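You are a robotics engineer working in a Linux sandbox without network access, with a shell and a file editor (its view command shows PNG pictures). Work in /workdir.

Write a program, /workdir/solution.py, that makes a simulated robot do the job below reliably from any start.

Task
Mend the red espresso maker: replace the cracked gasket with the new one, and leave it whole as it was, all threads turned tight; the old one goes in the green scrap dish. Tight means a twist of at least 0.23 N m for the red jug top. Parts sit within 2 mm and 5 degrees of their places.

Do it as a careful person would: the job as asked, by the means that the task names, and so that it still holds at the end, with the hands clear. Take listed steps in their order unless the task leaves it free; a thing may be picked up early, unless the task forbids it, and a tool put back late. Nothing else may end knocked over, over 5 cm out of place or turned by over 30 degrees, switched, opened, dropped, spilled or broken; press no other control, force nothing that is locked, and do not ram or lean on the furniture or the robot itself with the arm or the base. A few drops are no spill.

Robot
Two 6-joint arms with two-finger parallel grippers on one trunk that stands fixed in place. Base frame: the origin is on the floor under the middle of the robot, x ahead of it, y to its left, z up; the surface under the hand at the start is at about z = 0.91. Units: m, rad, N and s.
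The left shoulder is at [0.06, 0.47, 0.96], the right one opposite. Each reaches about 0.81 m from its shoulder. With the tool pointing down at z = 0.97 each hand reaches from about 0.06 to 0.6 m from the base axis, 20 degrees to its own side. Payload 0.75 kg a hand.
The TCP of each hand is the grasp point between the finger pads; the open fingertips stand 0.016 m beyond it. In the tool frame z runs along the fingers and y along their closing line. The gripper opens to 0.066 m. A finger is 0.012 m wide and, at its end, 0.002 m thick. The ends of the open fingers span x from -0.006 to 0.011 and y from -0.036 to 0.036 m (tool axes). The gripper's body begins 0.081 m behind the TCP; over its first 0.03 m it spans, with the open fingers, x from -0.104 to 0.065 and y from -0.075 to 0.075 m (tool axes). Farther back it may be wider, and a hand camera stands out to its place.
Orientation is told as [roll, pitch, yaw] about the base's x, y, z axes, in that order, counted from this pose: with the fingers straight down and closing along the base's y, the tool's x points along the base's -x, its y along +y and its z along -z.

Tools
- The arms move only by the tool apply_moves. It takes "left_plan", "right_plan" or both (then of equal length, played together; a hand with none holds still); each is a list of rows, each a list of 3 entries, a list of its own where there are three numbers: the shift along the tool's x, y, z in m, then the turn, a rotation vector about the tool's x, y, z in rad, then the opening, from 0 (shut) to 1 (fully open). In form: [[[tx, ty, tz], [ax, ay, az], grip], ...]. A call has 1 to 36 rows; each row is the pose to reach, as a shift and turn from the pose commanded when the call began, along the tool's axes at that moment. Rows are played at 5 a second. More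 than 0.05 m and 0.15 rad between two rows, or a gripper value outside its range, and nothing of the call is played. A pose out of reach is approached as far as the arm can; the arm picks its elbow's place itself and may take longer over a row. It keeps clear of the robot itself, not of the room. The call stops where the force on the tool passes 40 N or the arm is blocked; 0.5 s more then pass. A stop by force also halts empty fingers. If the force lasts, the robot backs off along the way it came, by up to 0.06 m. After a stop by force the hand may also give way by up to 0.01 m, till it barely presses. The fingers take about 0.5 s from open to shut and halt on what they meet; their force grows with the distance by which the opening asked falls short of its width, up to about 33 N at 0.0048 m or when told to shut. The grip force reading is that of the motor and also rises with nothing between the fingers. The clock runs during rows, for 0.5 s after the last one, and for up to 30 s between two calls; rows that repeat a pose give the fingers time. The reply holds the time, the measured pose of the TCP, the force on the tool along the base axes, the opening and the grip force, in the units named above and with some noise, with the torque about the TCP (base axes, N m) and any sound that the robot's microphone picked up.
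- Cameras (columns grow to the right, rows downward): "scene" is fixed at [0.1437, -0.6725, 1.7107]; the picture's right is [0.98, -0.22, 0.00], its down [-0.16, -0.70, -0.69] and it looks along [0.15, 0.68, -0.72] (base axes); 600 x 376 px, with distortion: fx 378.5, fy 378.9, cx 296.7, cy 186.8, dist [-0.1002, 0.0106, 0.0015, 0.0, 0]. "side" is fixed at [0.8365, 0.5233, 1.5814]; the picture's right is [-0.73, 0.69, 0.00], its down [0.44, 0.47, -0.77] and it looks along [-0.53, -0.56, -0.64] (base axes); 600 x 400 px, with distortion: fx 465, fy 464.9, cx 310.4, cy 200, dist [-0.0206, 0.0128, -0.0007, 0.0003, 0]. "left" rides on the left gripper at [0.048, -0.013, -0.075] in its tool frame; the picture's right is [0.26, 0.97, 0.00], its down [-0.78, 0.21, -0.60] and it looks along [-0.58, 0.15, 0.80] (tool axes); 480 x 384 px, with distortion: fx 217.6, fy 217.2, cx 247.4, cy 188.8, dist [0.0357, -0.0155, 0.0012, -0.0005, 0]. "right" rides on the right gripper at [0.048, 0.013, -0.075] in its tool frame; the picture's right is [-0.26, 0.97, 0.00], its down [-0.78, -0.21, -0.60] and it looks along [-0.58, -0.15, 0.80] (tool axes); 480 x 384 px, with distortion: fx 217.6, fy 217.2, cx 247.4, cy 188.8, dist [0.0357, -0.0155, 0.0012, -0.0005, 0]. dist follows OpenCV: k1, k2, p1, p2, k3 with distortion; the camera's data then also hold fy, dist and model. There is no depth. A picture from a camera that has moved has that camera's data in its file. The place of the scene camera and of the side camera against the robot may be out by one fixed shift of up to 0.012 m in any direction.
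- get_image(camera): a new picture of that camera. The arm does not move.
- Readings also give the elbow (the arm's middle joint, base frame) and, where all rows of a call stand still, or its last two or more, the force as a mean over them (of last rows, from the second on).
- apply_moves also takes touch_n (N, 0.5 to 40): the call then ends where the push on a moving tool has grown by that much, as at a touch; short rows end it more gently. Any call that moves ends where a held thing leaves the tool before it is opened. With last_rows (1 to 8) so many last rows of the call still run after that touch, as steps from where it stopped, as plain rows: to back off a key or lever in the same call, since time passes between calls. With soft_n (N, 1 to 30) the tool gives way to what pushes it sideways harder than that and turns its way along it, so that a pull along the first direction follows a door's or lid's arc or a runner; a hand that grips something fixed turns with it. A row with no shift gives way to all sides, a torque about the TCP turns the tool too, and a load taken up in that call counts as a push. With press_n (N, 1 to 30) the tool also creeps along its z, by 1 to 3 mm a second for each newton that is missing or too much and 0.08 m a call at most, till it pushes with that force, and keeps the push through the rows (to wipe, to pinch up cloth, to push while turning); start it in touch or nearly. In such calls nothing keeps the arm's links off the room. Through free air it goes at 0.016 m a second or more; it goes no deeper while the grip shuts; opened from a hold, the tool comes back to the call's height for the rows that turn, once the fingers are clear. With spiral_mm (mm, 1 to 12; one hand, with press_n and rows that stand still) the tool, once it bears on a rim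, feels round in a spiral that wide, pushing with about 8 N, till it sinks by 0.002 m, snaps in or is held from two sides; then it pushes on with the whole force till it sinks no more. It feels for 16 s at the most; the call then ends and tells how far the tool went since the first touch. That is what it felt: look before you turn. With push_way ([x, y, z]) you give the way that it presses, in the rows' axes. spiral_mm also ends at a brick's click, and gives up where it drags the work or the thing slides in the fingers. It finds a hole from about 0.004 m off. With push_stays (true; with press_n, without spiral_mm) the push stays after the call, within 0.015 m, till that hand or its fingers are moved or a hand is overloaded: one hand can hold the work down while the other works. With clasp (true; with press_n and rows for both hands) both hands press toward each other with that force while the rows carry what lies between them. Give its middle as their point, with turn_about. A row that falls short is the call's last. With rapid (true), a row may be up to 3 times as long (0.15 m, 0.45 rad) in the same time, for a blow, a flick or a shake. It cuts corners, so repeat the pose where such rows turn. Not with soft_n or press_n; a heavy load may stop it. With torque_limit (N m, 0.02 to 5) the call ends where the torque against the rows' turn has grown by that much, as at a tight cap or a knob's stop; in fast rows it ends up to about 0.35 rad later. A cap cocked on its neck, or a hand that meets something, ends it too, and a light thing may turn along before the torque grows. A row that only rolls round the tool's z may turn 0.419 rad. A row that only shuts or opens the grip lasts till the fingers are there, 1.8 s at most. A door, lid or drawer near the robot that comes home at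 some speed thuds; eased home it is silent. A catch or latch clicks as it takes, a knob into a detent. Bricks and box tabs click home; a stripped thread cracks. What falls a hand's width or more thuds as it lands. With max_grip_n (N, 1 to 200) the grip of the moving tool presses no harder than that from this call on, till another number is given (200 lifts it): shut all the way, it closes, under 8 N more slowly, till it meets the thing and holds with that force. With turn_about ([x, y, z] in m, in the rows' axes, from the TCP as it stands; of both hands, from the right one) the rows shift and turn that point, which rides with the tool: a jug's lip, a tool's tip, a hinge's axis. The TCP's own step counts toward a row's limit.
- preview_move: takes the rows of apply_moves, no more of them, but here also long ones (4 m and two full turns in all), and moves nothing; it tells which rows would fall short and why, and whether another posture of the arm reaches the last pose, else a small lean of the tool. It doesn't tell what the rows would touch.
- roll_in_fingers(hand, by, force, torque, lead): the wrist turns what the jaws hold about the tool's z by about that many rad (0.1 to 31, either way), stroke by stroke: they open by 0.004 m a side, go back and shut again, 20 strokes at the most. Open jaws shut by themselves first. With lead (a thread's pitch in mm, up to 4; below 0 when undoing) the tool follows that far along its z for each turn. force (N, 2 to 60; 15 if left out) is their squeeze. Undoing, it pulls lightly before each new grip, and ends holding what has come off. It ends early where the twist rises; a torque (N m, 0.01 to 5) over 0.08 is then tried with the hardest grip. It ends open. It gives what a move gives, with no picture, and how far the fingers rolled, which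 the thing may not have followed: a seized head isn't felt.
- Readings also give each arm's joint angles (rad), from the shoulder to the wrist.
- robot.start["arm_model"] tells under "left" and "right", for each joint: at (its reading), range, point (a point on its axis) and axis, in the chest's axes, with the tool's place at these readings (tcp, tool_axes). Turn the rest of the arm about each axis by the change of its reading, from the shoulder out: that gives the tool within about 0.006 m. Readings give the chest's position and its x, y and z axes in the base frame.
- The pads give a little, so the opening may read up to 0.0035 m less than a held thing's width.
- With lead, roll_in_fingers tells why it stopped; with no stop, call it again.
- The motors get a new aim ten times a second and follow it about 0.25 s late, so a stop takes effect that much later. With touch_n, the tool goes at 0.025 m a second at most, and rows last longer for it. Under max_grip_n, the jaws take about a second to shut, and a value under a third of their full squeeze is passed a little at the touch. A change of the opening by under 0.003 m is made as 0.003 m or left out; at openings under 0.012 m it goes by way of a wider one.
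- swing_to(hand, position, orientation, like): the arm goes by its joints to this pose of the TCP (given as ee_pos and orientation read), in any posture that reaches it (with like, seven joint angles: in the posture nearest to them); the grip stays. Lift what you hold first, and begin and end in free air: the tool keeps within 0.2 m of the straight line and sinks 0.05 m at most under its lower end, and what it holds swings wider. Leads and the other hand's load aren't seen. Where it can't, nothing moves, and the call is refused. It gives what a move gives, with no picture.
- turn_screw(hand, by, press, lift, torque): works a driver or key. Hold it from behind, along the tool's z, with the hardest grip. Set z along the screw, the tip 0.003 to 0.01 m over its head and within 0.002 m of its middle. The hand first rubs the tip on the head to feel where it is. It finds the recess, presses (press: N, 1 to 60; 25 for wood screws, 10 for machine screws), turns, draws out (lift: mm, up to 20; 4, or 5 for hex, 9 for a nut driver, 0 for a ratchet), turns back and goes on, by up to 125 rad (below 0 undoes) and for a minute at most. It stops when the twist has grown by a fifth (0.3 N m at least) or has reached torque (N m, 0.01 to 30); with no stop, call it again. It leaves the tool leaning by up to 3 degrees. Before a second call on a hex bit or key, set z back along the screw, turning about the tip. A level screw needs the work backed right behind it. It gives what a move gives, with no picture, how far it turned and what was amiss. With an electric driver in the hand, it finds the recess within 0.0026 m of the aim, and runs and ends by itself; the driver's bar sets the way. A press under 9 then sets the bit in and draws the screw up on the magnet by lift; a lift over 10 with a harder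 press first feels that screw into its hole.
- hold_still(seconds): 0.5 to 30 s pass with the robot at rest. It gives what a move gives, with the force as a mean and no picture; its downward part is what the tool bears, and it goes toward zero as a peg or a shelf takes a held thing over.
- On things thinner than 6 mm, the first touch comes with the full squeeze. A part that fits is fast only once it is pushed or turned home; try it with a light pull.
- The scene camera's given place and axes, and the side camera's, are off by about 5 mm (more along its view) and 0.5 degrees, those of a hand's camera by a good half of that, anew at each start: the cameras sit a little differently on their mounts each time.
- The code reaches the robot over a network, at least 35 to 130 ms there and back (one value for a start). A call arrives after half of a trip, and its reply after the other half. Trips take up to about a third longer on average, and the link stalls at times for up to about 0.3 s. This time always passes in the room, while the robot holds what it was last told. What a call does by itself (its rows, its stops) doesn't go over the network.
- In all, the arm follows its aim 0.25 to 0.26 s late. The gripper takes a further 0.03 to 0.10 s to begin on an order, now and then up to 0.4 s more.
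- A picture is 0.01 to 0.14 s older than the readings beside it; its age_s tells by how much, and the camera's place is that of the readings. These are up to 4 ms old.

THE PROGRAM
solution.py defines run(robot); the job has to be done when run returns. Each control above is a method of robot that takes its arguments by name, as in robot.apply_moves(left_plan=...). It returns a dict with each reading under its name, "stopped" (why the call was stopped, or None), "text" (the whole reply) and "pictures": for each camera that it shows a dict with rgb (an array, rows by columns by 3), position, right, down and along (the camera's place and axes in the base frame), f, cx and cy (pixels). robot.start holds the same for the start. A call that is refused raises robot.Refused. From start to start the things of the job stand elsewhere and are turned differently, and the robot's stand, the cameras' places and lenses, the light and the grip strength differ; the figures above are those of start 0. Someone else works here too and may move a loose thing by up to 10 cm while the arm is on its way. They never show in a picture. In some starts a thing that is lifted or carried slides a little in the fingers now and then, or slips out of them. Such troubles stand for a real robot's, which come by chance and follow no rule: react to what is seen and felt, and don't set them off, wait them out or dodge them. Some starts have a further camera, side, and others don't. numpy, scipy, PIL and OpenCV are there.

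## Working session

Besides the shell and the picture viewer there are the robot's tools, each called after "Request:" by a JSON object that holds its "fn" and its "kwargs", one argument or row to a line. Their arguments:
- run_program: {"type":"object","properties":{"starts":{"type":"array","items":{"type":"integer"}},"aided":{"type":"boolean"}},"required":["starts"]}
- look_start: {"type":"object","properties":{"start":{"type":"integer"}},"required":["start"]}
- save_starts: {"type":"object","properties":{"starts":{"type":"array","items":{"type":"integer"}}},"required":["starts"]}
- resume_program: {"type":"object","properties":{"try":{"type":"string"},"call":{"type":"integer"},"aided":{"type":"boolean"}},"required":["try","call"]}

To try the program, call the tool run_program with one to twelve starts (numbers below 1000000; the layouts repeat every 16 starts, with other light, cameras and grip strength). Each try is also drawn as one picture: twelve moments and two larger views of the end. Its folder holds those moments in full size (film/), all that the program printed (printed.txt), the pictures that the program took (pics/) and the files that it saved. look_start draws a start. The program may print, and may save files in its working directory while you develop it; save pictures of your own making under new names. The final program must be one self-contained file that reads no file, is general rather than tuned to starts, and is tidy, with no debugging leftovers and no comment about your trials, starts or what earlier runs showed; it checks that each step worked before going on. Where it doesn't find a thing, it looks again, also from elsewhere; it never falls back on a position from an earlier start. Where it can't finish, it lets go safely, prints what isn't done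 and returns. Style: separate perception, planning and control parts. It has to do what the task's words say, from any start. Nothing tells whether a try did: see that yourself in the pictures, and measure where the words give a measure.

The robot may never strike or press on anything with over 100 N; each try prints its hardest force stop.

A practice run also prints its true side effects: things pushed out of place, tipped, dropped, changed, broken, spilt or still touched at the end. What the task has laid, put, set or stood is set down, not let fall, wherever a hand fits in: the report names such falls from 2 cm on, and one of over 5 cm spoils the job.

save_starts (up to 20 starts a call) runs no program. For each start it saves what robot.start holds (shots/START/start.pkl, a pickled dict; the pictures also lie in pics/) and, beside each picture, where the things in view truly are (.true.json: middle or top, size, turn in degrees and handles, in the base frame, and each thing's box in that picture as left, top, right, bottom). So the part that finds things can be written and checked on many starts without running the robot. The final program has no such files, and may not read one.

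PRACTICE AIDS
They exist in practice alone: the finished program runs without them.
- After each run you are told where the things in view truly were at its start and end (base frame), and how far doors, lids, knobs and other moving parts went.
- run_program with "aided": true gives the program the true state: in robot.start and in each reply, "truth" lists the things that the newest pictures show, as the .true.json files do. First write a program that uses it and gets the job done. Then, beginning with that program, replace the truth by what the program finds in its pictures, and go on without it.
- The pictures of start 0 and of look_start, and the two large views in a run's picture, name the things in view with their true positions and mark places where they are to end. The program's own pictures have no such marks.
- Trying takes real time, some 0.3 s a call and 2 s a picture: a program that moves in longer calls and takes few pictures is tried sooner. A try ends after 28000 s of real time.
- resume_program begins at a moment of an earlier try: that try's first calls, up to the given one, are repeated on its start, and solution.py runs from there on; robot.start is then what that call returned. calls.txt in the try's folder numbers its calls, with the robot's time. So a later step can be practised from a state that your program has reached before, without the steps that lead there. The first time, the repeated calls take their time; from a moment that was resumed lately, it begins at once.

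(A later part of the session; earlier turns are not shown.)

View /workdir/pics/m_scene_0.png

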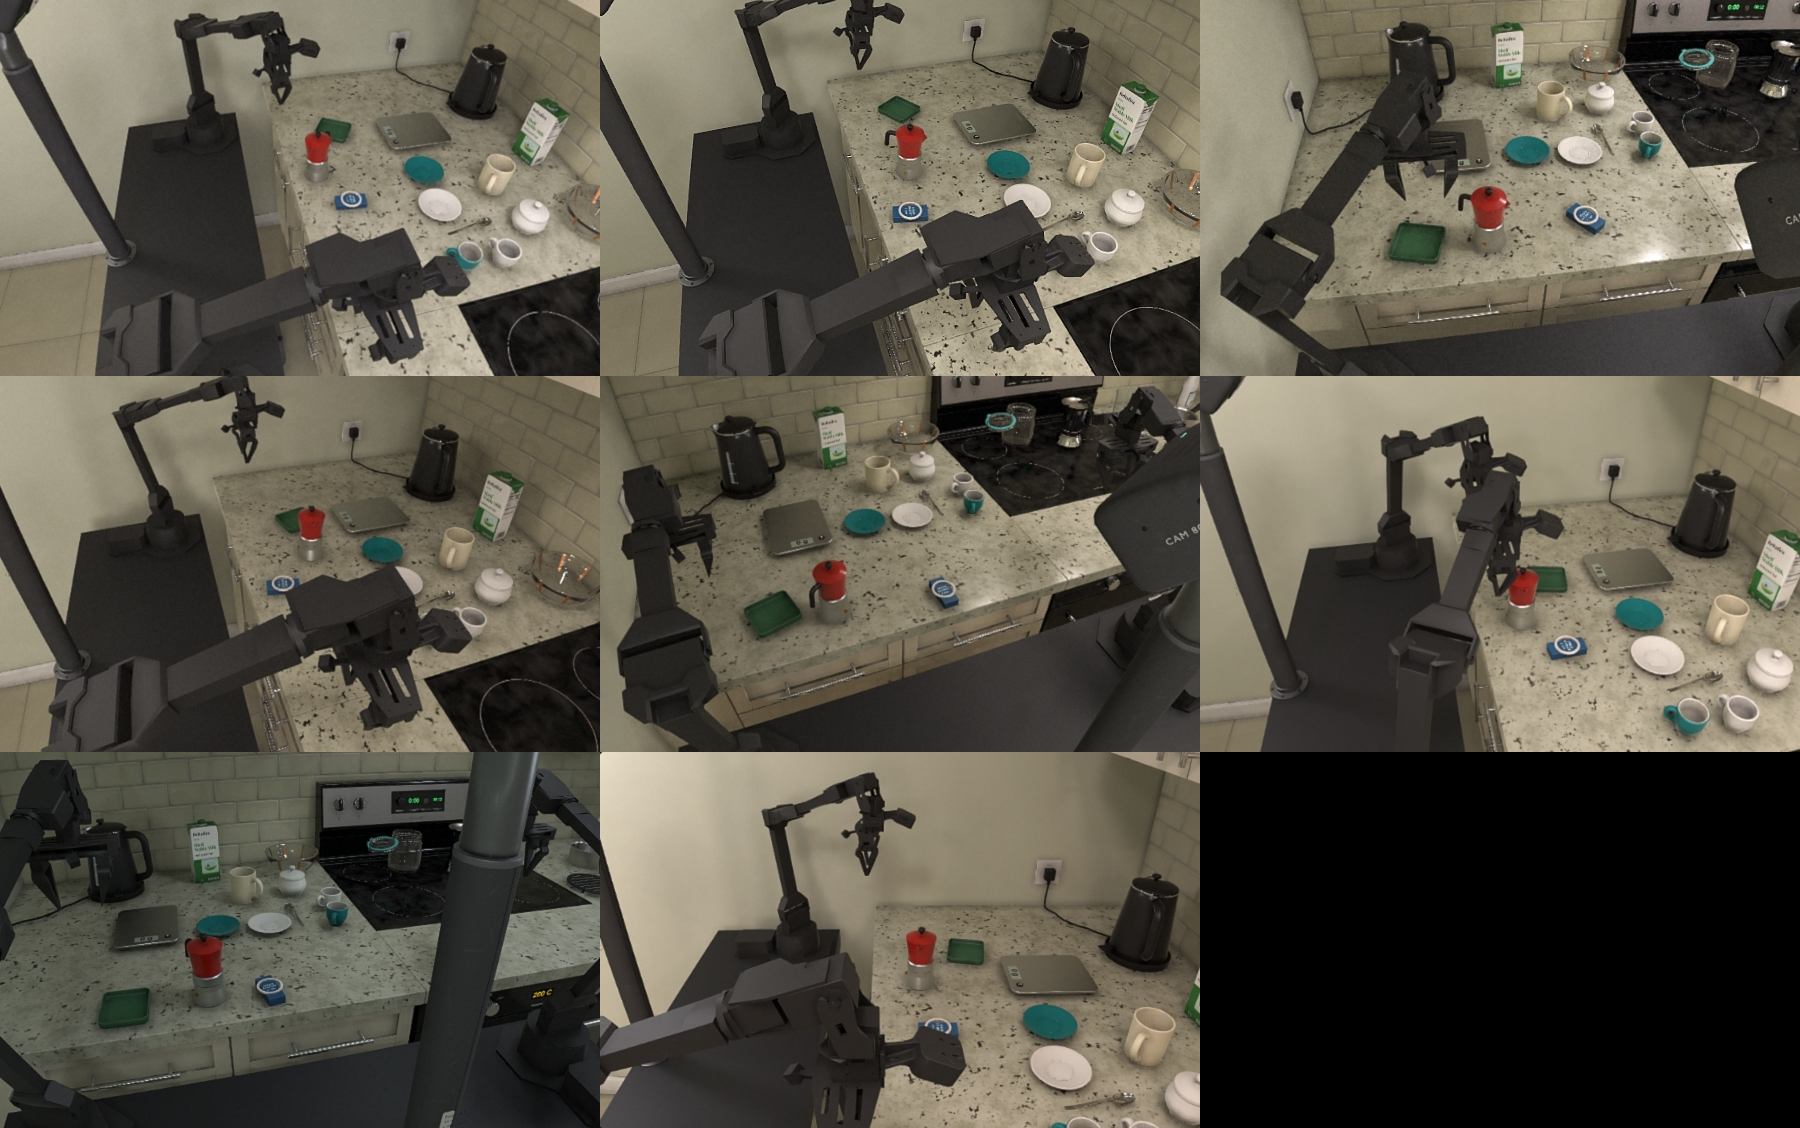

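View /workdir/pics/m_scene_1.png

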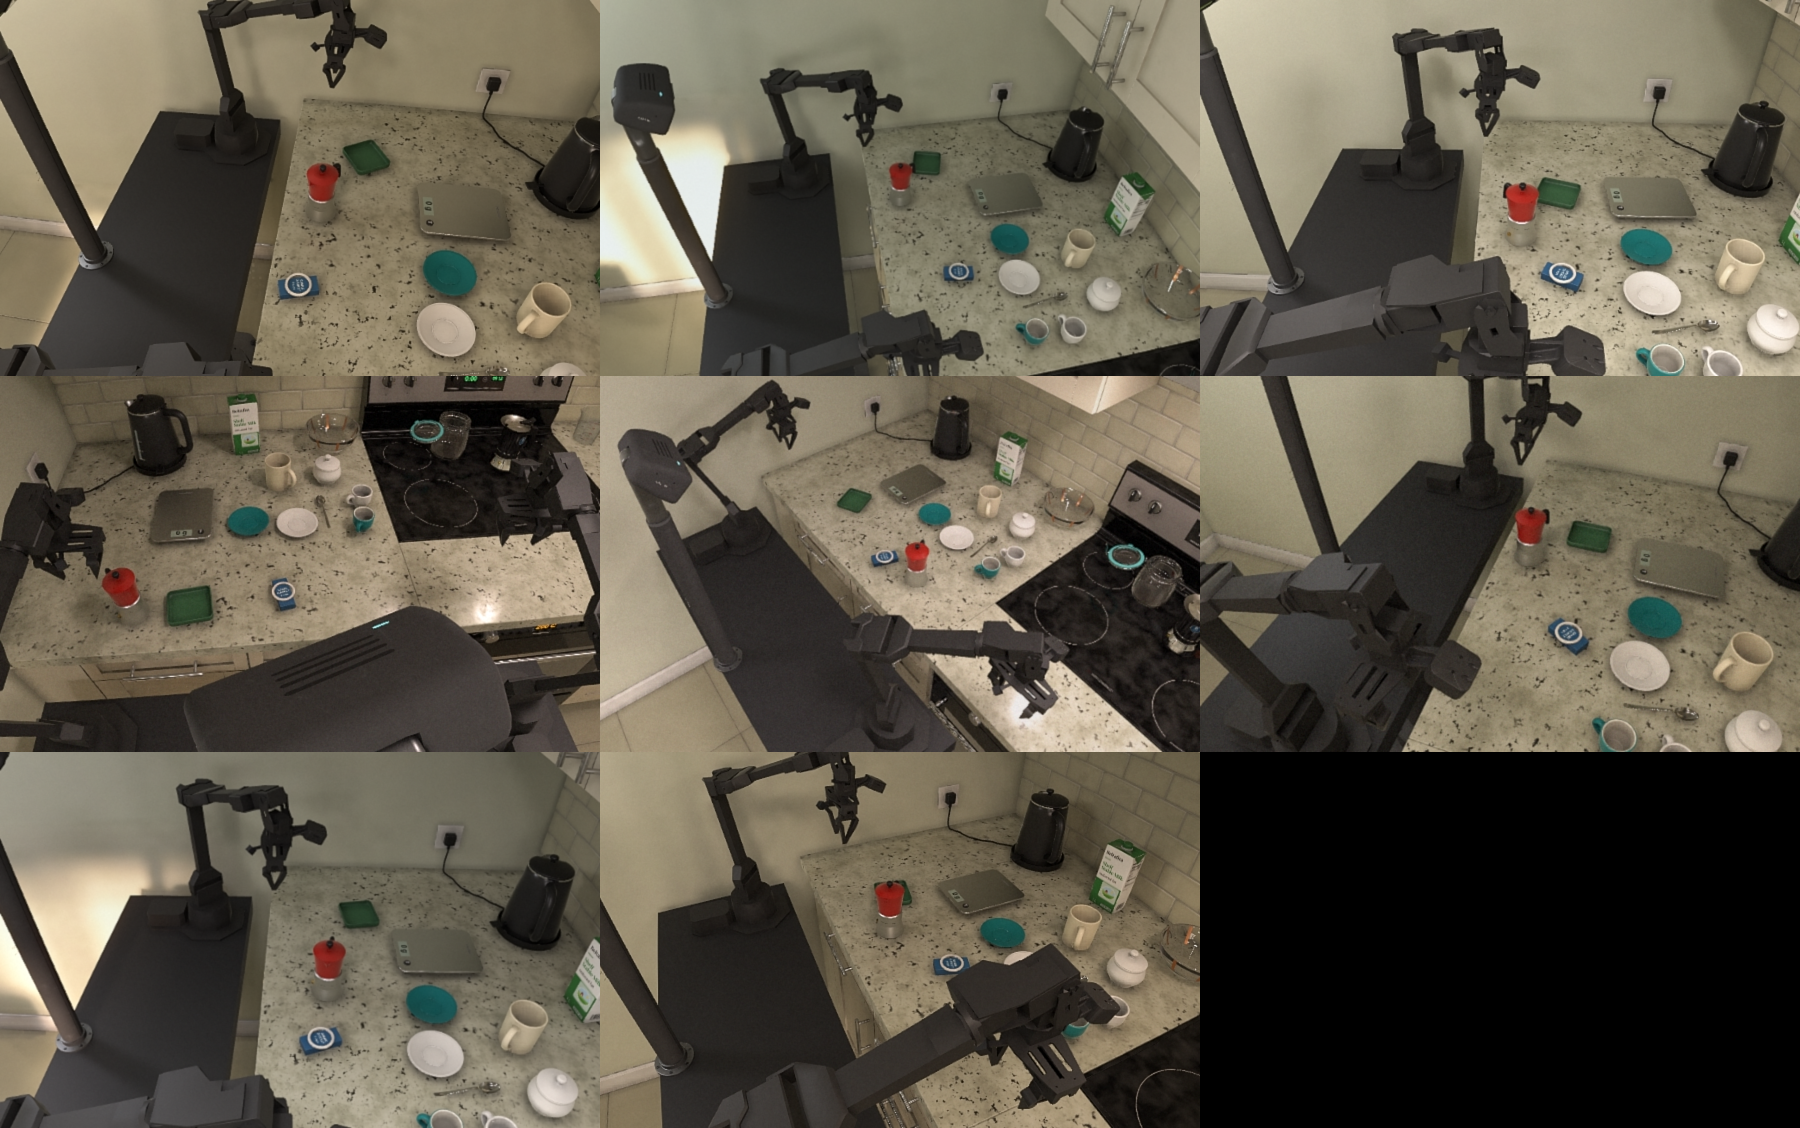

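```bash
cd /workdir; python3 -c "
from PIL import Image
import json
M=Image.new('RGB',(4*400,2*500))
k=0
for s in range(16):
    d=json.load(open(f'shots/{s}/pics/000_side.true.json'))
    b=[t.get('box') for t in d['things'] if t['name']=='red jug top']
    if not b or b[0] is None: continue
    b=b[0]
    im=Image.open(f'shots/{s}/pics/000_side.png')
    cx=(b[0]+b[2])//2; cy=(b[1]+b[3])//2+10
    if k<8: M.paste(im.crop((cx-44,cy-55,cx+44,cy+55)).resize((400,500),Image.BICUBIC),((k%4)*400,(k//4)*500))
    k+=1
    print(s, json.load(open(f'shots/{s}/pics/000_side.json'))['position'])
M.save('pics/pots.png')
"
```

```text
0 [0.8365, 0.5233, 1.5814]
1 [-0.0796, -1.2515, 2.1609]
2 [0.237, -0.713, 1.6994]
3 [-0.1652, 0.4513, 1.6305]
4 [0.7051, -1.1898, 2.1783]
5 [0.6378, -0.4334, 1.4986]
6 [0.3228, -0.5899, 1.821]
7 [-0.2676, 0.2827, 1.6107]
8 [-0.2402, 0.4323, 1.6802]
9 [0.7132, -0.5234, 1.8073]
10 [0.5794, 0.5294, 1.6753]
11 [0.2527, -0.5767, 1.7993]
12 [0.4547, -0.8984, 1.7429]
13 [0.2481, -1.3032, 2.1741]
14 [0.3251, -1.229, 2.2676]
15 [0.665, -0.9474, 1.8921]
```

View /workdir/pics/pots.png

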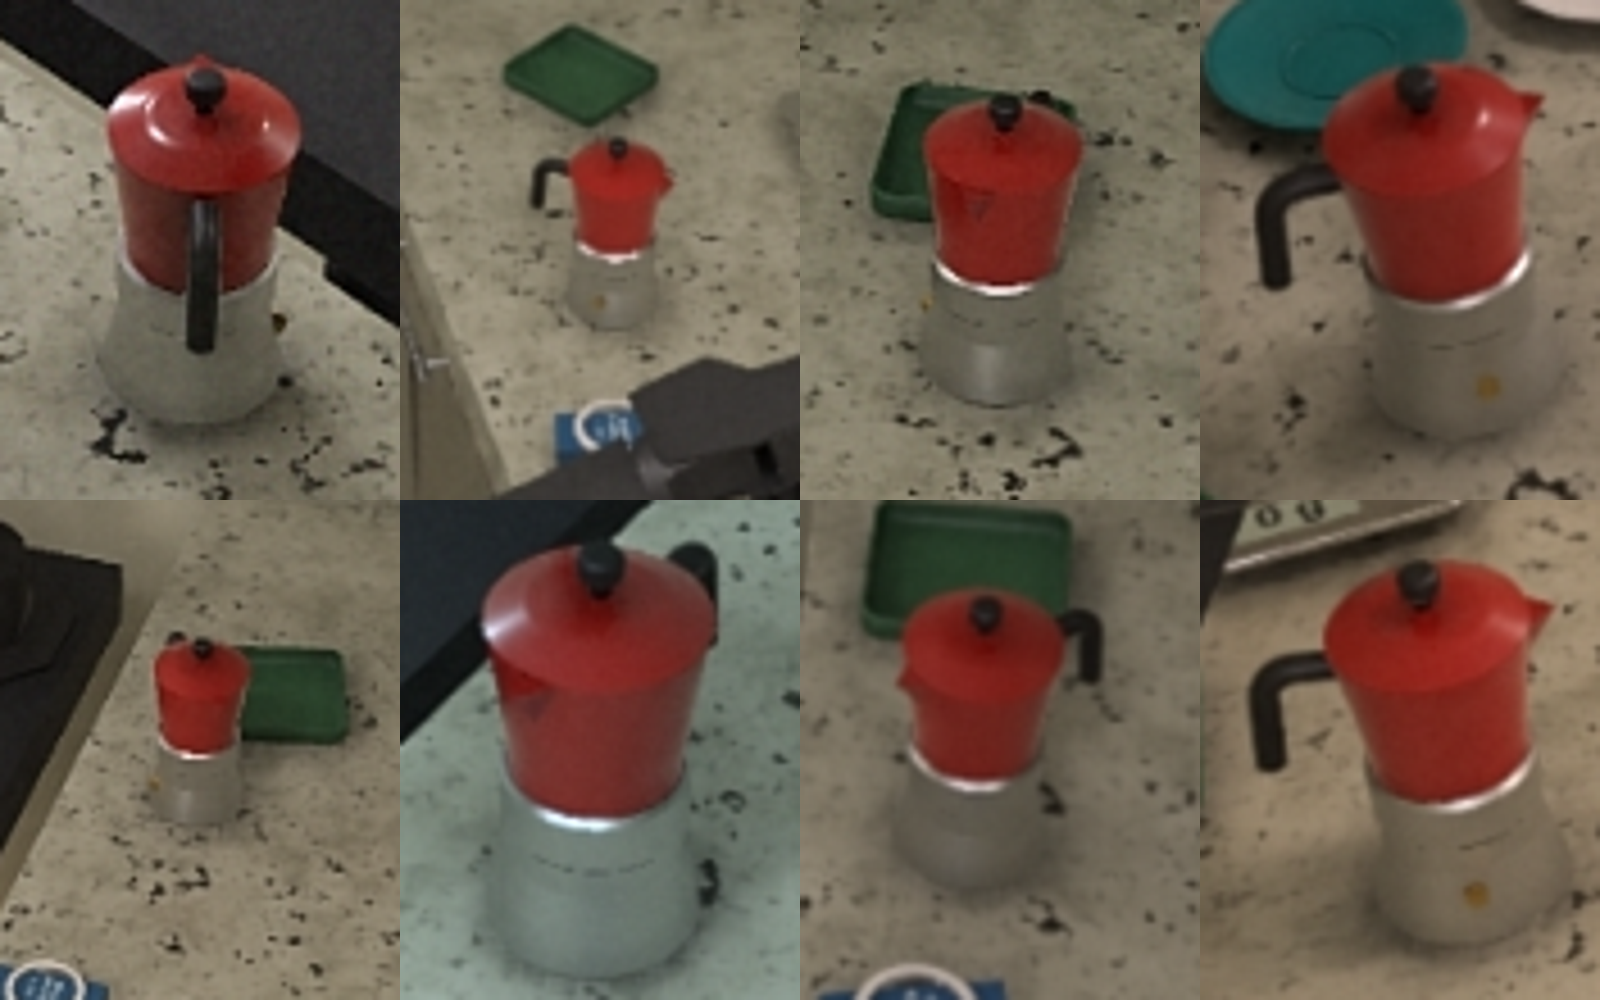

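```bash
mkdir -p /workdir/dev && cd /workdir && cat > dev/base.py <<'EOF'
import time, pickle, math, os
import numpy as np, cv2
from scipy.spatial.transform import Rotation as Rot

R0 = np.diag([-1., 1., -1.])
def rpy2R(o): return Rot.from_euler('xyz', o).as_matrix() @ R0
def R2rpy(R): return Rot.from_matrix(R @ R0.T).as_euler('xyz')
def rv(v): return Rot.from_rotvec(v).as_matrix()
def logR(R): return Rot.from_matrix(R).as_rotvec()

class Bot:
    def __init__(s, robot):
        s.r = robot; s.last = robot.start; s.cmd = {}; s.grip = {}; s.log = []
        for h in ('left', 'right'):
            s.cmd[h] = s.read(h); s.grip[h] = min(1, s.last[h + '_opening'] / 0.066)
    def read(s, h):
        return np.array(s.last[h + '_ee_pos']), rpy2R(s.last[h + '_orientation'])
    def call(s, name, **k):
        t = time.time()
        r = getattr(s.r, name)(**k)
        if 'left_ee_pos' in r: s.last = r
        s.log.append((name, k, r))
        return r
    def go(s, h, p=None, R=None, g=None, step=0.03, rstep=0.12, hold=0, **k):
        p0, Ra = s.cmd[h]
        p = p0 if p is None else np.array(p, float); R = Ra if R is None else R
        g = s.grip[h] if g is None else g
        d = Ra.T @ (p - p0); w = logR(Ra.T @ R)
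        n = max(1, int(np.ceil(max(np.linalg.norm(d) / step, np.linalg.norm(w) / rstep))))
        n = min(n, 36 - hold)
        rows = [[list(d * i / n), list(w * i / n), g] for i in range(1, n + 1)]
        rows += [rows[-1]] * hold
        r = s.call('apply_moves', **{h + '_plan': rows}, **k)
        s.cmd[h] = (p, R); s.grip[h] = g
        if r['stopped']: s.cmd[h] = s.read(h)
        return r
    def show(s, h, tag=''):
        p, R = s.read(h); pc, Rc = s.cmd[h]
        print(tag, h, 't=%.1f' % s.last['clock'], 'p', p.round(4), 'err', ((p - pc) * 1000).round(1), np.degrees(logR(R @ Rc.T)).round(2), 'F', s.last[h + '_force'], 'T', s.last[h + '_torque'], 'o', s.last[h + '_opening'], 'gf', s.last[h + '_grasp_force'], 'stop', s.last['stopped'])
    def dump(s, name='log.pkl'):
        pickle.dump((s.r.start, s.log), open(name, 'wb'))
EOF
cat > dev/e1.py <<'EOF'
def run(robot):
    print(os.getcwd(), os.listdir('.'), os.path.exists('/workdir/dev'), os.cpu_count())
    print([a for a in dir(robot) if not a.startswith('_')])
    b = Bot(robot)
    tr = {t['name']: t for t in robot.start['truth']} if isinstance(robot.start['truth'], list) else robot.start['truth']
    print(robot.start['truth'])
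    c = np.array(tr['two-cup boiler']['centre'])
    t = time.time()
    az = math.atan2(c[1] - 0.47, c[0] - 0.06)
    u = np.array([math.cos(az), math.sin(az), 0])
    R = rpy2R([0, 0, az])
    r = b.go('left', [*(c - 0.1 * u)[:2], 1.14], R, hold=2); print(r['text']); print(r.keys(), list(r['pictures']), time.time() - t)
    b.show('left')
    t = time.time(); r = b.call('get_image', camera='left'); print(r['text'], r.keys(), time.time() - t)
    for k, (d, z, pit) in enumerate([(0.0, 1.11, 0), (0.02, 1.09, 0), (0.08, 1.07, -0.3), (0.08, 1.0, -0.6), (0.07, 0.97, -0.9), (0.1, 1.1, 0)]):
        t = time.time()
        r = b.go('left', [*(c - d * u)[:2], z], rpy2R([0, pit, az]), hold=2); b.show('left'); print(time.time() - t, list(r['pictures']))
        b.call('get_image', camera='left')
    g = np.array(tr['new gasket']['centre'])
    az = math.atan2(g[1] + 0.47, g[0] - 0.06)
    u = np.array([math.cos(az), math.sin(az), 0])
    r = b.go('right', [*(g - 0.05 * u)[:2], 1.05], rpy2R([0, 0, az]), hold=2); b.show('right'); b.call('get_image', camera='right')
    r = b.go('right', [*(g - 0.02 * u)[:2], 0.98], rpy2R([0, 0, az]), hold=2); b.show('right'); b.call('get_image', camera='right')
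    r = b.go('right', g=0, hold=4); b.show('right'); b.call('get_image', camera='right')
    b.call('get_image', camera='scene'); b.call('get_image', camera='side')
    r = b.call('preview_move', right_plan=[[[-0.3, 0, 0], [0, 0, 0], 1]]); print(r)
    b.dump()
EOF
cat dev/base.py dev/e1.py > solution.py
```

```text
(no output)
```

Request:
{"fn": "run_program", "kwargs": {
  "starts": [0],
  "aided": true
}}

```text
start 0: the program ran to its end; ended at 22 s after 23 calls; force stops 0; side effects: none; picture: runs/002_start0/film.png
truly, at the start (base frame, m): two-cup boiler middle [0.379, 0.115, 0.939], turned -136.0 degrees; new gasket middle [0.442, -0.023, 0.932], turned -96.0 degrees; red jug top middle [0.387, 0.123, 1.013], turned -136.0 degrees; scrap top [0.485, 0.299, 0.914], turned 148.0 degrees; green scrap dish middle [0.485, 0.299, 0.919], turned 148.0 degrees; spares box middle [0.442, -0.023, 0.92], turned -96.0 degrees; kitchen scale tare button middle [0.664, 0.185, 0.929], slid to -0.0 (shut 0.0, open 0.002)
truly, at the end (base frame, m): two-cup boiler middle [0.379, 0.115, 0.939], turned -136.0 degrees; new gasket middle [0.442, -0.023, 0.932], turned -96.0 degrees; red jug top middle [0.387, 0.123, 1.013], turned -136.0 degrees; scrap top [0.485, 0.299, 0.914], turned 148.0 degrees; spares box middle [0.442, -0.023, 0.92], turned -96.0 degrees; top cutlery unit drawer middle [0.54, -0.148, 0.78], slid to 0.0 (shut 0.0, open 0.475); saucer middle [0.68, -0.09, 0.918], turned -90.0 degrees; green scrap dish middle [0.485, 0.299, 0.919], turned 148.0 degrees; saucer middle [0.7, 0.05, 0.918], turned -90.0 degrees; espresso cup middle [0.645, -0.27, 0.938], turned 150.0 degrees; kitchen scale tare button middle [0.664,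 0.185, 0.929], slid to -0.0 (shut 0.0, open 0.002); teaspoon middle [0.73, -0.175, 0.917], turned 5.0 degrees; second cutlery unit drawer middle [0.54, -0.148, 0.637], slid to 0.0 (shut 0.0, open 0.475); espresso cup middle [0.75, -0.28, 0.938], turned 110.0 degrees; pantry cupboard drawer middle [0.54, 0.285, 0.781], slid to 0.0 (shut 0.0, open 0.475); kitchen scale middle [0.75, 0.24, 0.919], turned -90.0 degrees
truly, parts that move: kitchen scale tare button slides from 0 (shut) to 2 (open) mm: -0 at the start, -0 to -0 on the way, -0 at the end; pantry cupboard drawer slides from 0 (shut) to 475 (open) mm: 0 at the start, 0 to 0 on the way, 0 at the end; top cutlery unit drawer slides from 0 (shut) to 475 (open) mm: 0 at the start, 0 to 0 on the way, 0 at the end; second cutlery unit drawer slides from 0 (shut) to 475 (open) mm: 0 at the start, 0 to 0 on the way, 0 at the end
e': [0.379, 0.115, 0.939], 'size': [0.077, 0.077, 0.058], 'yaw': -136.0, 'tilt': 0, 'foot_top_z': [0.91, 0.968]}, {'name': 'new gasket', 'centre': [0.442, -0.023, 0.932], 'size': [0.057, 0.057, 0.004], 'yaw': -96.0, 'tilt': 0, 'foot_top_z': [0.93, 0.933]}, {'name': 'red jug top', 'centre': [0.387, 0.123, 1.013], 'size': [0.117, 0.074, 0.107], 'yaw': -136.0, 'tilt': 0, 'foot_top_z': [0.959, 1.066]}, {'name': 'scrap', 'top': [0.485, 0.299, 0.914], 'size': [0.104, 0.094], 'yaw': 148.0}, {'name': 'spares box', 'centre': [0.442, -0.023, 0.92], 'size': [0.038, 0.085, 0.02], 'yaw': -96.0, 'tilt': 0, 'foot_top_z': [0.91, 0.93]}, {'name': 'top cutlery unit drawer', 'centre': [0.54, -0.148, 0.78], 'handles': [[0.294, -0.148, 0.797]], 'moves': 'slides', 'axis': [-1.0, 0.0, 0.0], 'now': 0.0, 'shut_open': [0.0, 0.475]}, {'name': 'saucer', 'centre': [0.68, -0.09, 0.918], 'size': [0.12, 0.118, 0.016], 'yaw':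 -90.0, 'tilt': 0, 'foot_top_z': [0.91, 0.926]}, {'name': 'green scrap dish', 'centre': [0.485, 0.299, 0.919], 'size': [0.11, 0.1, 0.018], 'yaw': 148.0, 'tilt': 0, 'foot_top_z': [0.91, 0.928]}, {'name': 'saucer', 'centre': [0.7, 0.05, 0.918], 'size': [0.12, 0.118, 0.016], 'yaw': -90.0, 'tilt': 0, 'foot_top_z': [0.91, 0.926]}, {'name': 'espresso cup', 'centre': [0.645, -0.27, 0.938], 'size': [0.084, 0.06, 0.056], 'yaw': 150.0, 'tilt': 0, 'foot_top_z': [0.91, 0.966], 'handles': [[0.612, -0.251, 0.947]]}, {'name': 'kitchen scale tare button', 'centre': [0.664, 0.185, 0.929], 'handles': [[0.664, 0.185, 0.931]], 'moves': 'slides', 'axis': [0.0, 0.0, -1.0], 'now': -0.0, 'shut_open': [0.0, 0.002]}, {'name': 'teaspoon', 'centre': [0.73, -0.175, 0.917], 'size': [0.14, 0.029, 0.014], 'yaw': 5.0, 'tilt': 0, 'foot_top_z': [0.91, 0.924], 'handles': [[0.711, -0.177, 0.917]]}, {'name': 'second cutlery unit drawer', 'centre': [0.54, -0.148, 0.637], 'handles': [[0.294, -0.148, 0.653]], 'moves': 'slides', 'axis': [-1.0, 0.0, 0.0], 'now': 0.0, 'shut_open': [0.0, 0.475]}, {'name': 'espresso cup', 'centre': [0.75, -0.28, 0.938], 'size': [0.084, 0.06, 0.056], 'yaw': 110.0, 'tilt': 0, 'foot_top_z': [0.91, 0.966], 'handles': [[0.737, -0.244, 0.947]]}, {'name': 'pantry cupboard drawer', 'centre': [0.54, 0.285, 0.781], 'handles': [[0.294, 0.285, 0.797]], 'moves': 'slides', 'axis': [-1.0, 0.0, 0.0], 'now': 0.0, 'shut_open': [0.0, 0.475]}, {'name': 'kitchen scale', 'centre': [0.75, 0.24, 0.919], 'size': [0.17, 0.22, 0.018], 'yaw': -90.0, 'tilt': 0, 'foot_top_z': [0.91, 0.928]}], 'pictures': {}}
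```

```bash
cd /workdir/runs/002_start0; ls . pics film; cut -c1-400 printed.txt | head -90; cat calls.txt | cut -c1-200
```

```text
.:
calls.txt
film
film.png
log.pkl
pics
printed.txt
solution.py

film:
00_0s.png
01_0s.png
02_6s.png
03_6s.png
04_11s.png
05_11s.png
06_17s.png
07_17s.png
08_21s.png
09_21s.png
10_22s.png
11_22s.png

pics:
000_left.json
000_left.png
000_right.json
000_right.png
000_scene.json
000_scene.png
000_side.json
000_side.png
002_left.json
002_left.png
004_left.json
004_left.png
007_left.json
007_left.png
009_left.json
009_left.png
011_left.json
011_left.png
014_left.json
014_left.png
016_left.json
016_left.png
019_right.json
019_right.png
021_right.json
021_right.png
023_right.json
023_right.png
024_scene.json
024_scene.png
025_side.json
025_side.png
/workdir/runs/002_start0 ['.link', 'solution.py', 'printed.txt', 'pics'] True 2
['Refused', 'start']
[{'name': 'two-cup boiler', 'centre': [0.379, 0.115, 0.939], 'size': [0.077, 0.077, 0.058], 'yaw': -136.0, 'tilt': 0, 'foot_top_z': [0.91, 0.968]}, {'name': 'new gasket', 'centre': [0.442, -0.023, 0.932], 'size': [0.057, 0.057, 0.004], 'yaw': -96.0, 'tilt': 0, 'foot_top_z': [0.93, 0.933]}, {'name': 'red jug top', 'centre': [0.387, 0.123, 1.013], 'size': [0.117, 0.074, 0.107], 'yaw': -136.0, 'tilt'
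clock: 2.4
left_ee_pos: [0.3093, 0.1909, 1.1421]
left_orientation: [-0.003, 0.0, -0.84]
left_force: [-4.9, 4.9, -4.2]
left_mean force: [-4.67, 4.84, -4.6]
left_torque: [0.08, 0.12, 0.03]
left_opening: 0.066
left_grasp_force: 0.2
left_joint angles: [0.84, 0.096, 0.0, 1.175, 0.003, 1.873, 0.0]
left_elbow: [0.119, 0.405, 1.2532]
right_ee_pos: [0.3007, -0.4701, 1.1586]
right_orientation: [-0.002, 0.006, -0.004]
right_force: [-0.5, -0.2, -0.8]
right_mean force: [-0.6, -0.5, -1.11]
right_torque: [0.05, -0.11, 0.02]
right_opening: 0.066
right_grasp_force: 0.0
right_joint angles: [0.002, -0.337, 0.0, 1.583, -0.002, 1.901, 0.002]
right_elbow: [0.0171, -0.47, 1.2631]
left joints allow a turn about the tool's z of: [2.967, -2.967]
chest position: [-0.0, -0.0001, 0.96]
chest axes: [[1.0, 0.0, 0.0], [0.0, 1.0, 0.0], [0.0, 0.0, 1.0]]
dict_keys(['stopped', 'text', 'clock', 'left_ee_pos', 'left_orientation', 'left_force', 'left_mean force', 'left_torque', 'left_opening', 'left_grasp_force', 'left_joint angles', 'left_elbow', 'right_ee_pos', 'right_orientation', 'right_force', 'right_mean force', 'right_torque', 'right_opening', 'right_grasp_force', 'right_joint angles', 'right_elbow', "left joints allow a turn about the tool's z
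 left t=2.4 p [0.3093 0.1909 1.1421] err [-2.9  1.5  2.1] [-0.11  0.13 -0.07] F [-4.9, 4.9, -4.2] T [0.08, 0.12, 0.03] o 0.066 gf 0.2 stop None
taken dict_keys(['stopped', 'text', 'taken', 'truth', 'pictures']) 1.5328826904296875
 left t=4.3 p [0.3763 0.1147 1.1145] err [-2.7 -0.3  4.5] [-0.24  0.01 -0.13] F [-8.1, 9.6, -6.6] T [-0.16, -0.1, -0.04] o 0.066 gf 0.1 stop None
2.085500478744507 []
 left t=5.6 p [0.3683 0.1242 1.0786] err [  2.7  -5.7 -11.4] [ 0.99  1.12 -0.13] F [7.3, -9.5, 4.8] T [0.07, 0.11, 0.03] o 0.066 gf 0.0 stop None
1.7408206462860107 []
 left t=7.3 p [0.3277 0.1728 1.064 ] err [ 2.2 -1.7 -6. ] [ 0.98  0.88 -0.13] F [4.8, -5.2, 2.9] T [0.09, 0.08, -0.03] o 0.066 gf 0.1 stop None
2.1778016090393066 []
 left t=9.0 p [0.326  0.1733 0.9932] err [ 0.5 -1.2 -6.8] [0.75 0.8  0.09] F [5.6, -5.3, 1.4] T [0.11, 0.15, 0.0] o 0.066 gf 0.1 stop None
1.9838998317718506 []
 left t=10.7 p [0.3326 0.1659 0.9722] err [ 0.4 -1.2  2.2] [-0.34  0.03 -0.16] F [2.1, -1.2, 1.7] T [0.1, 0.15, 0.0] o 0.066 gf 0.1 stop None
2.369035243988037 []
 left t=13.4 p [0.3097 0.1913 1.1026] err [-2.5  1.9  2.6] [-0.37 -0.18  0.16] F [-5.3, 4.5, -4.7] T [-0.06, -0.11, 0.01] o 0.066 gf 0.1 stop None
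3.853184700012207 []
 right t=17.1 p [ 0.4086 -0.0714  1.0537] err [ -0.9 -10.4   3.7] [-0.17 -0.54 -1.13] F [-5.7, -6.1, -2.5] T [0.13, -0.05, 0.01] o 0.066 gf 0.1 stop None
 right t=18.8 p [ 0.4282 -0.0481  0.981 ] err [-0.8 -9.9  1. ] [-0.64 -0.13 -0.89] F [-4.2, -5.3, 0.7] T [-0.11, 0.14, 0.02] o 0.066 gf 0.1 stop None
 right t=20.9 p [ 0.429  -0.0472  0.9792] err [-0.  -9.  -0.8] [-0.55 -0.2  -0.9 ] F [-7.0, -8.2, -3.1] T [0.15, -0.15, 0.02] o 0.0 gf 26.3 stop None
{'stopped': None, 'text': 'right hand would fall short: row 1 (row 1: the arm is stretched; short by 0.297 m and 0.0 rad; no clear posture reaches the last pose from here)', 'right hand would fall short': 'row 1 (row 1: the arm is stretched; short by 0.297 m and 0.0 rad; no clear posture reaches the last pose from here)', 'truth': [{'name': 'two-cup boiler', 'centre': [0.379, 0.115, 0.939], 'size'
1 2.4 s apply_moves
2 2.5 s get_image
3 4.3 s apply_moves
4 4.4 s get_image
5 5.6 s apply_moves
6 5.7 s get_image
7 7.3 s apply_moves
8 7.4 s get_image
9 9.0 s apply_moves
10 9.1 s get_image
11 10.7 s apply_moves
12 10.8 s get_image
13 13.4 s apply_moves
14 13.5 s get_image
15 17.1 s apply_moves
16 17.2 s get_image
17 18.8 s apply_moves
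18 18.9 s get_image
19 20.9 s apply_moves
20 21.1 s get_image
21 21.2 s get_image
22 21.3 s get_image
23 21.6 s preview_move
```

```bash
cd /workdir; cat > dev/mont.py <<'EOF'
import sys
from PIL import Image, ImageDraw
def mont(files, out, cols=3, scale=1.0):
    ims=[Image.open(f).convert('RGB') for f in files]
    w=int(max(i.size[0] for i in ims)*scale); h=int(max(i.size[1] for i in ims)*scale)
    rows=(len(ims)+cols-1)//cols
    M=Image.new('RGB',(w*cols,h*rows))
    for k,(f,i) in enumerate(zip(files,ims)):
        i=i.resize((int(i.size[0]*scale),int(i.size[1]*scale)),Image.BICUBIC)
        ImageDraw.Draw(i).text((4,4),f.split('/')[-1],fill=(255,255,0))
        M.paste(i,((k%cols)*w,(k//cols)*h))
    M.save(out)
if __name__=='__main__':
    mont(sys.argv[3:], '/workdir/pics/m.png', int(sys.argv[1]), float(sys.argv[2]))
EOF
python3 dev/mont.py 3 1.3 runs/002_start0/pics/0{02,04,07,09,11,14}_left.png runs/002_start0/pics/0{19,21,23}_right.png
```

```text
(no output)
```

View /workdir/pics/m.png

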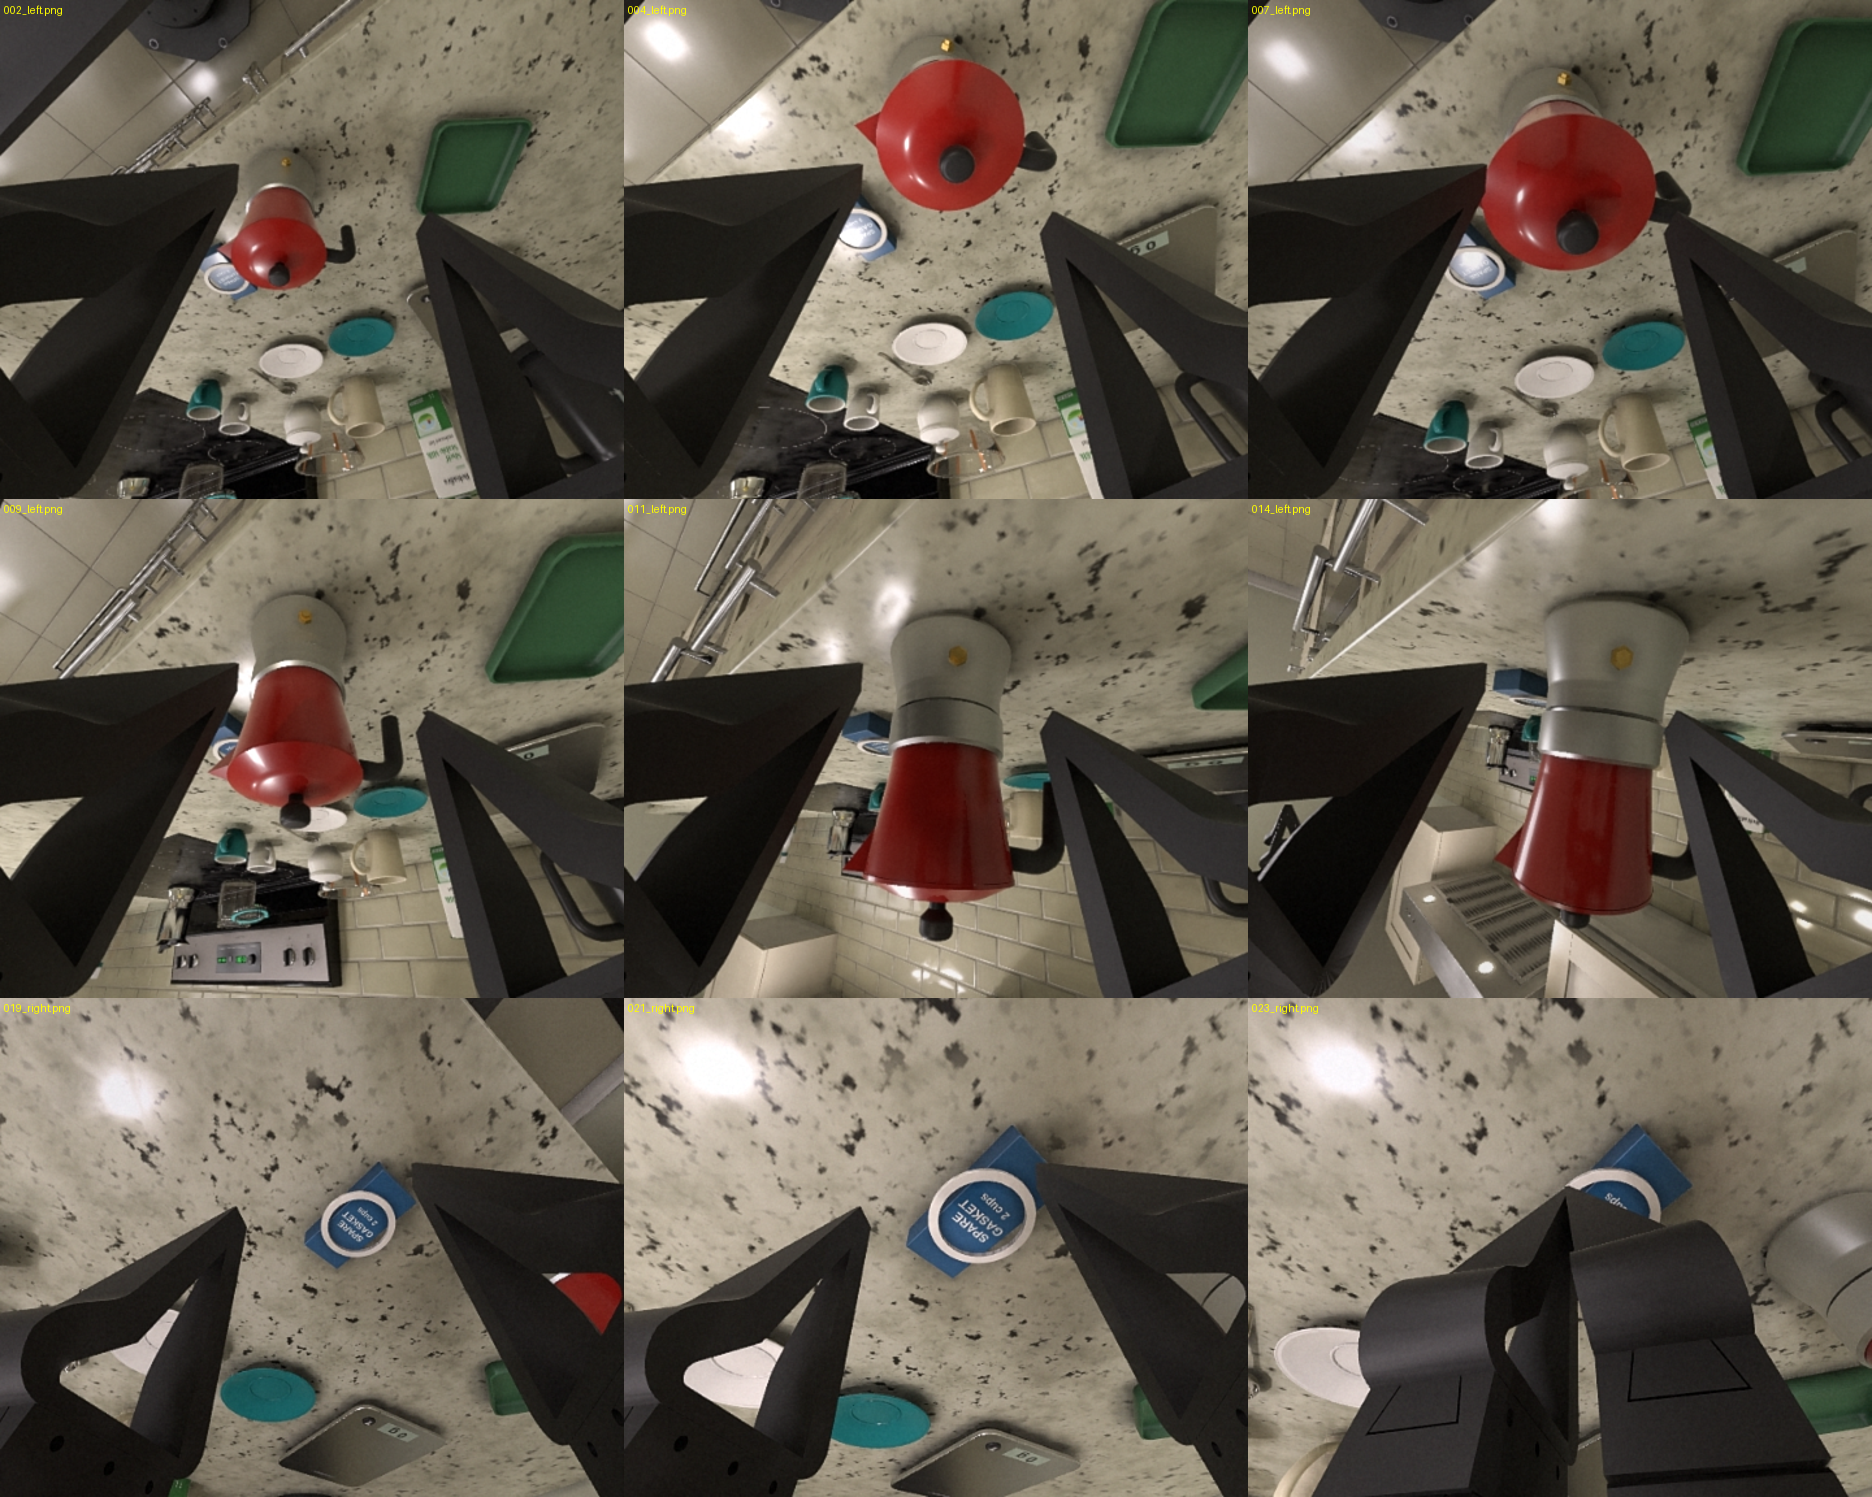

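```bash
cd /workdir; cat > dev/loc.py <<'EOF'
import numpy as np, cv2, math
from scipy.spatial.transform import Rotation as Rot
from scipy.optimize import least_squares
ZT = 0.91
def rv(v): return cv2.Rodrigues(np.asarray(v, float))[0]
def logR(R): return Rot.from_matrix(R).as_rotvec()
def ortho_fix(R):
    u, _, vt = np.linalg.svd(R); return u @ vt

class View:
    def __init__(s, pic, name=''):
        s.name = name
        s.rgb = np.asarray(pic['rgb']); s.h, s.w = s.rgb.shape[:2]
        s.f = np.array([pic['f'], pic.get('fy', pic['f'])]); s.c = np.array([pic['cx'], pic['cy']])
        s.dist = np.array(pic.get('dist', np.zeros(5)), float)
        s.R0 = ortho_fix(np.array([pic['right'], pic['down'], pic['along']]).T); s.p0 = np.array(pic['position'], float)
        s.R, s.p = s.R0.copy(), s.p0.copy()
        s.gray = np.log(s.rgb.astype(np.float32).mean(2) + 12)
    def pix(s, Q):
        z = np.maximum(Q[..., 2], 1e-4)
        x = np.clip(Q[..., 0] / z, -1.7, 1.7); y = np.clip(Q[..., 1] / z, -1.7, 1.7)
        k1, k2, p1, p2, k3 = s.dist
        r2 = x * x + y * y; k = 1 + r2 * (k1 + r2 * (k2 + r2 * k3))
        return np.stack([(x * k + 2 * p1 * x * y + p2 * (r2 + 2 * x * x)) * s.f[0] + s.c[0], (y * k + p1 * (r2 + 2 * y * y) + 2 * p2 * x * y) * s.f[1] + s.c[1]], -1)
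    def project(s, P): return s.pix((np.asarray(P) - s.p) @ s.R)
    def local_rays(s, uv):
        uv = np.asarray(uv, float)
        K = np.array([[s.f[0], 0, s.c[0]], [0, s.f[1], s.c[1]], [0, 0, 1]])
        n = cv2.undistortPoints(uv.reshape(-1, 1, 2), K, s.dist).reshape(uv.shape)
        return np.concatenate([n, np.ones(n.shape[:-1] + (1,))], -1)
    def rays(s, uv): return s.local_rays(uv) @ s.R.T
    def on_plane(s, uv, z=ZT):
        d = s.rays(uv); return s.p + d * ((z - s.p[2]) / d[..., 2:])
    def top_view(s, img, x0, y0, nx, ny, res, z=ZT):
        X, Y = np.meshgrid(x0 + res * np.arange(nx), y0 + res * np.arange(ny))
        P = np.stack([X, Y, np.full_like(X, z)], -1)
        Q = (P - s.p) @ s.R
        uv = s.pix(Q).astype(np.float32)
        ok = (Q[..., 2] > 0.01) & (uv[..., 0] > 1) & (uv[..., 0] < s.w - 2) & (uv[..., 1] > 1) & (uv[..., 1] < s.h - 2) & (np.hypot(Q[..., 0], Q[..., 1]) < 1.6 * Q[..., 2])
        out = cv2.remap(img, uv[..., 0], uv[..., 1], cv2.INTER_CUBIC if img.dtype != np.uint8 or img.ndim == 3 else cv2.INTER_NEAREST)
        return out, ok
EOF
cat > dev/t1.py <<'EOF'
import sys,pickle; sys.path.insert(0,'/workdir/dev')
from loc import *
st,log=pickle.load(open('/workdir/runs/002_start0/log.pkl','rb'))
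V=[View(st['pictures'][c],c) for c in ('scene','side')]
for n,k,r in log:
    if n=='get_image' and k['camera'] in('left','right'): V.append(View(r['pictures'][k['camera']],k['camera']))
ims=[]
for v in V[:2]+V[2:6]+V[8:10]:
    o,ok=v.top_view(v.rgb,0.25,-0.2,400,600,0.001); o[~ok]=0; ims.append(o[::-1])
M=np.vstack([np.hstack(ims[:4]),np.hstack(ims[4:])])
cv2.imwrite('/workdir/pics/m.png',M[...,::-1])
EOF
python3 dev/t1.py
```

```text
(no output)
```

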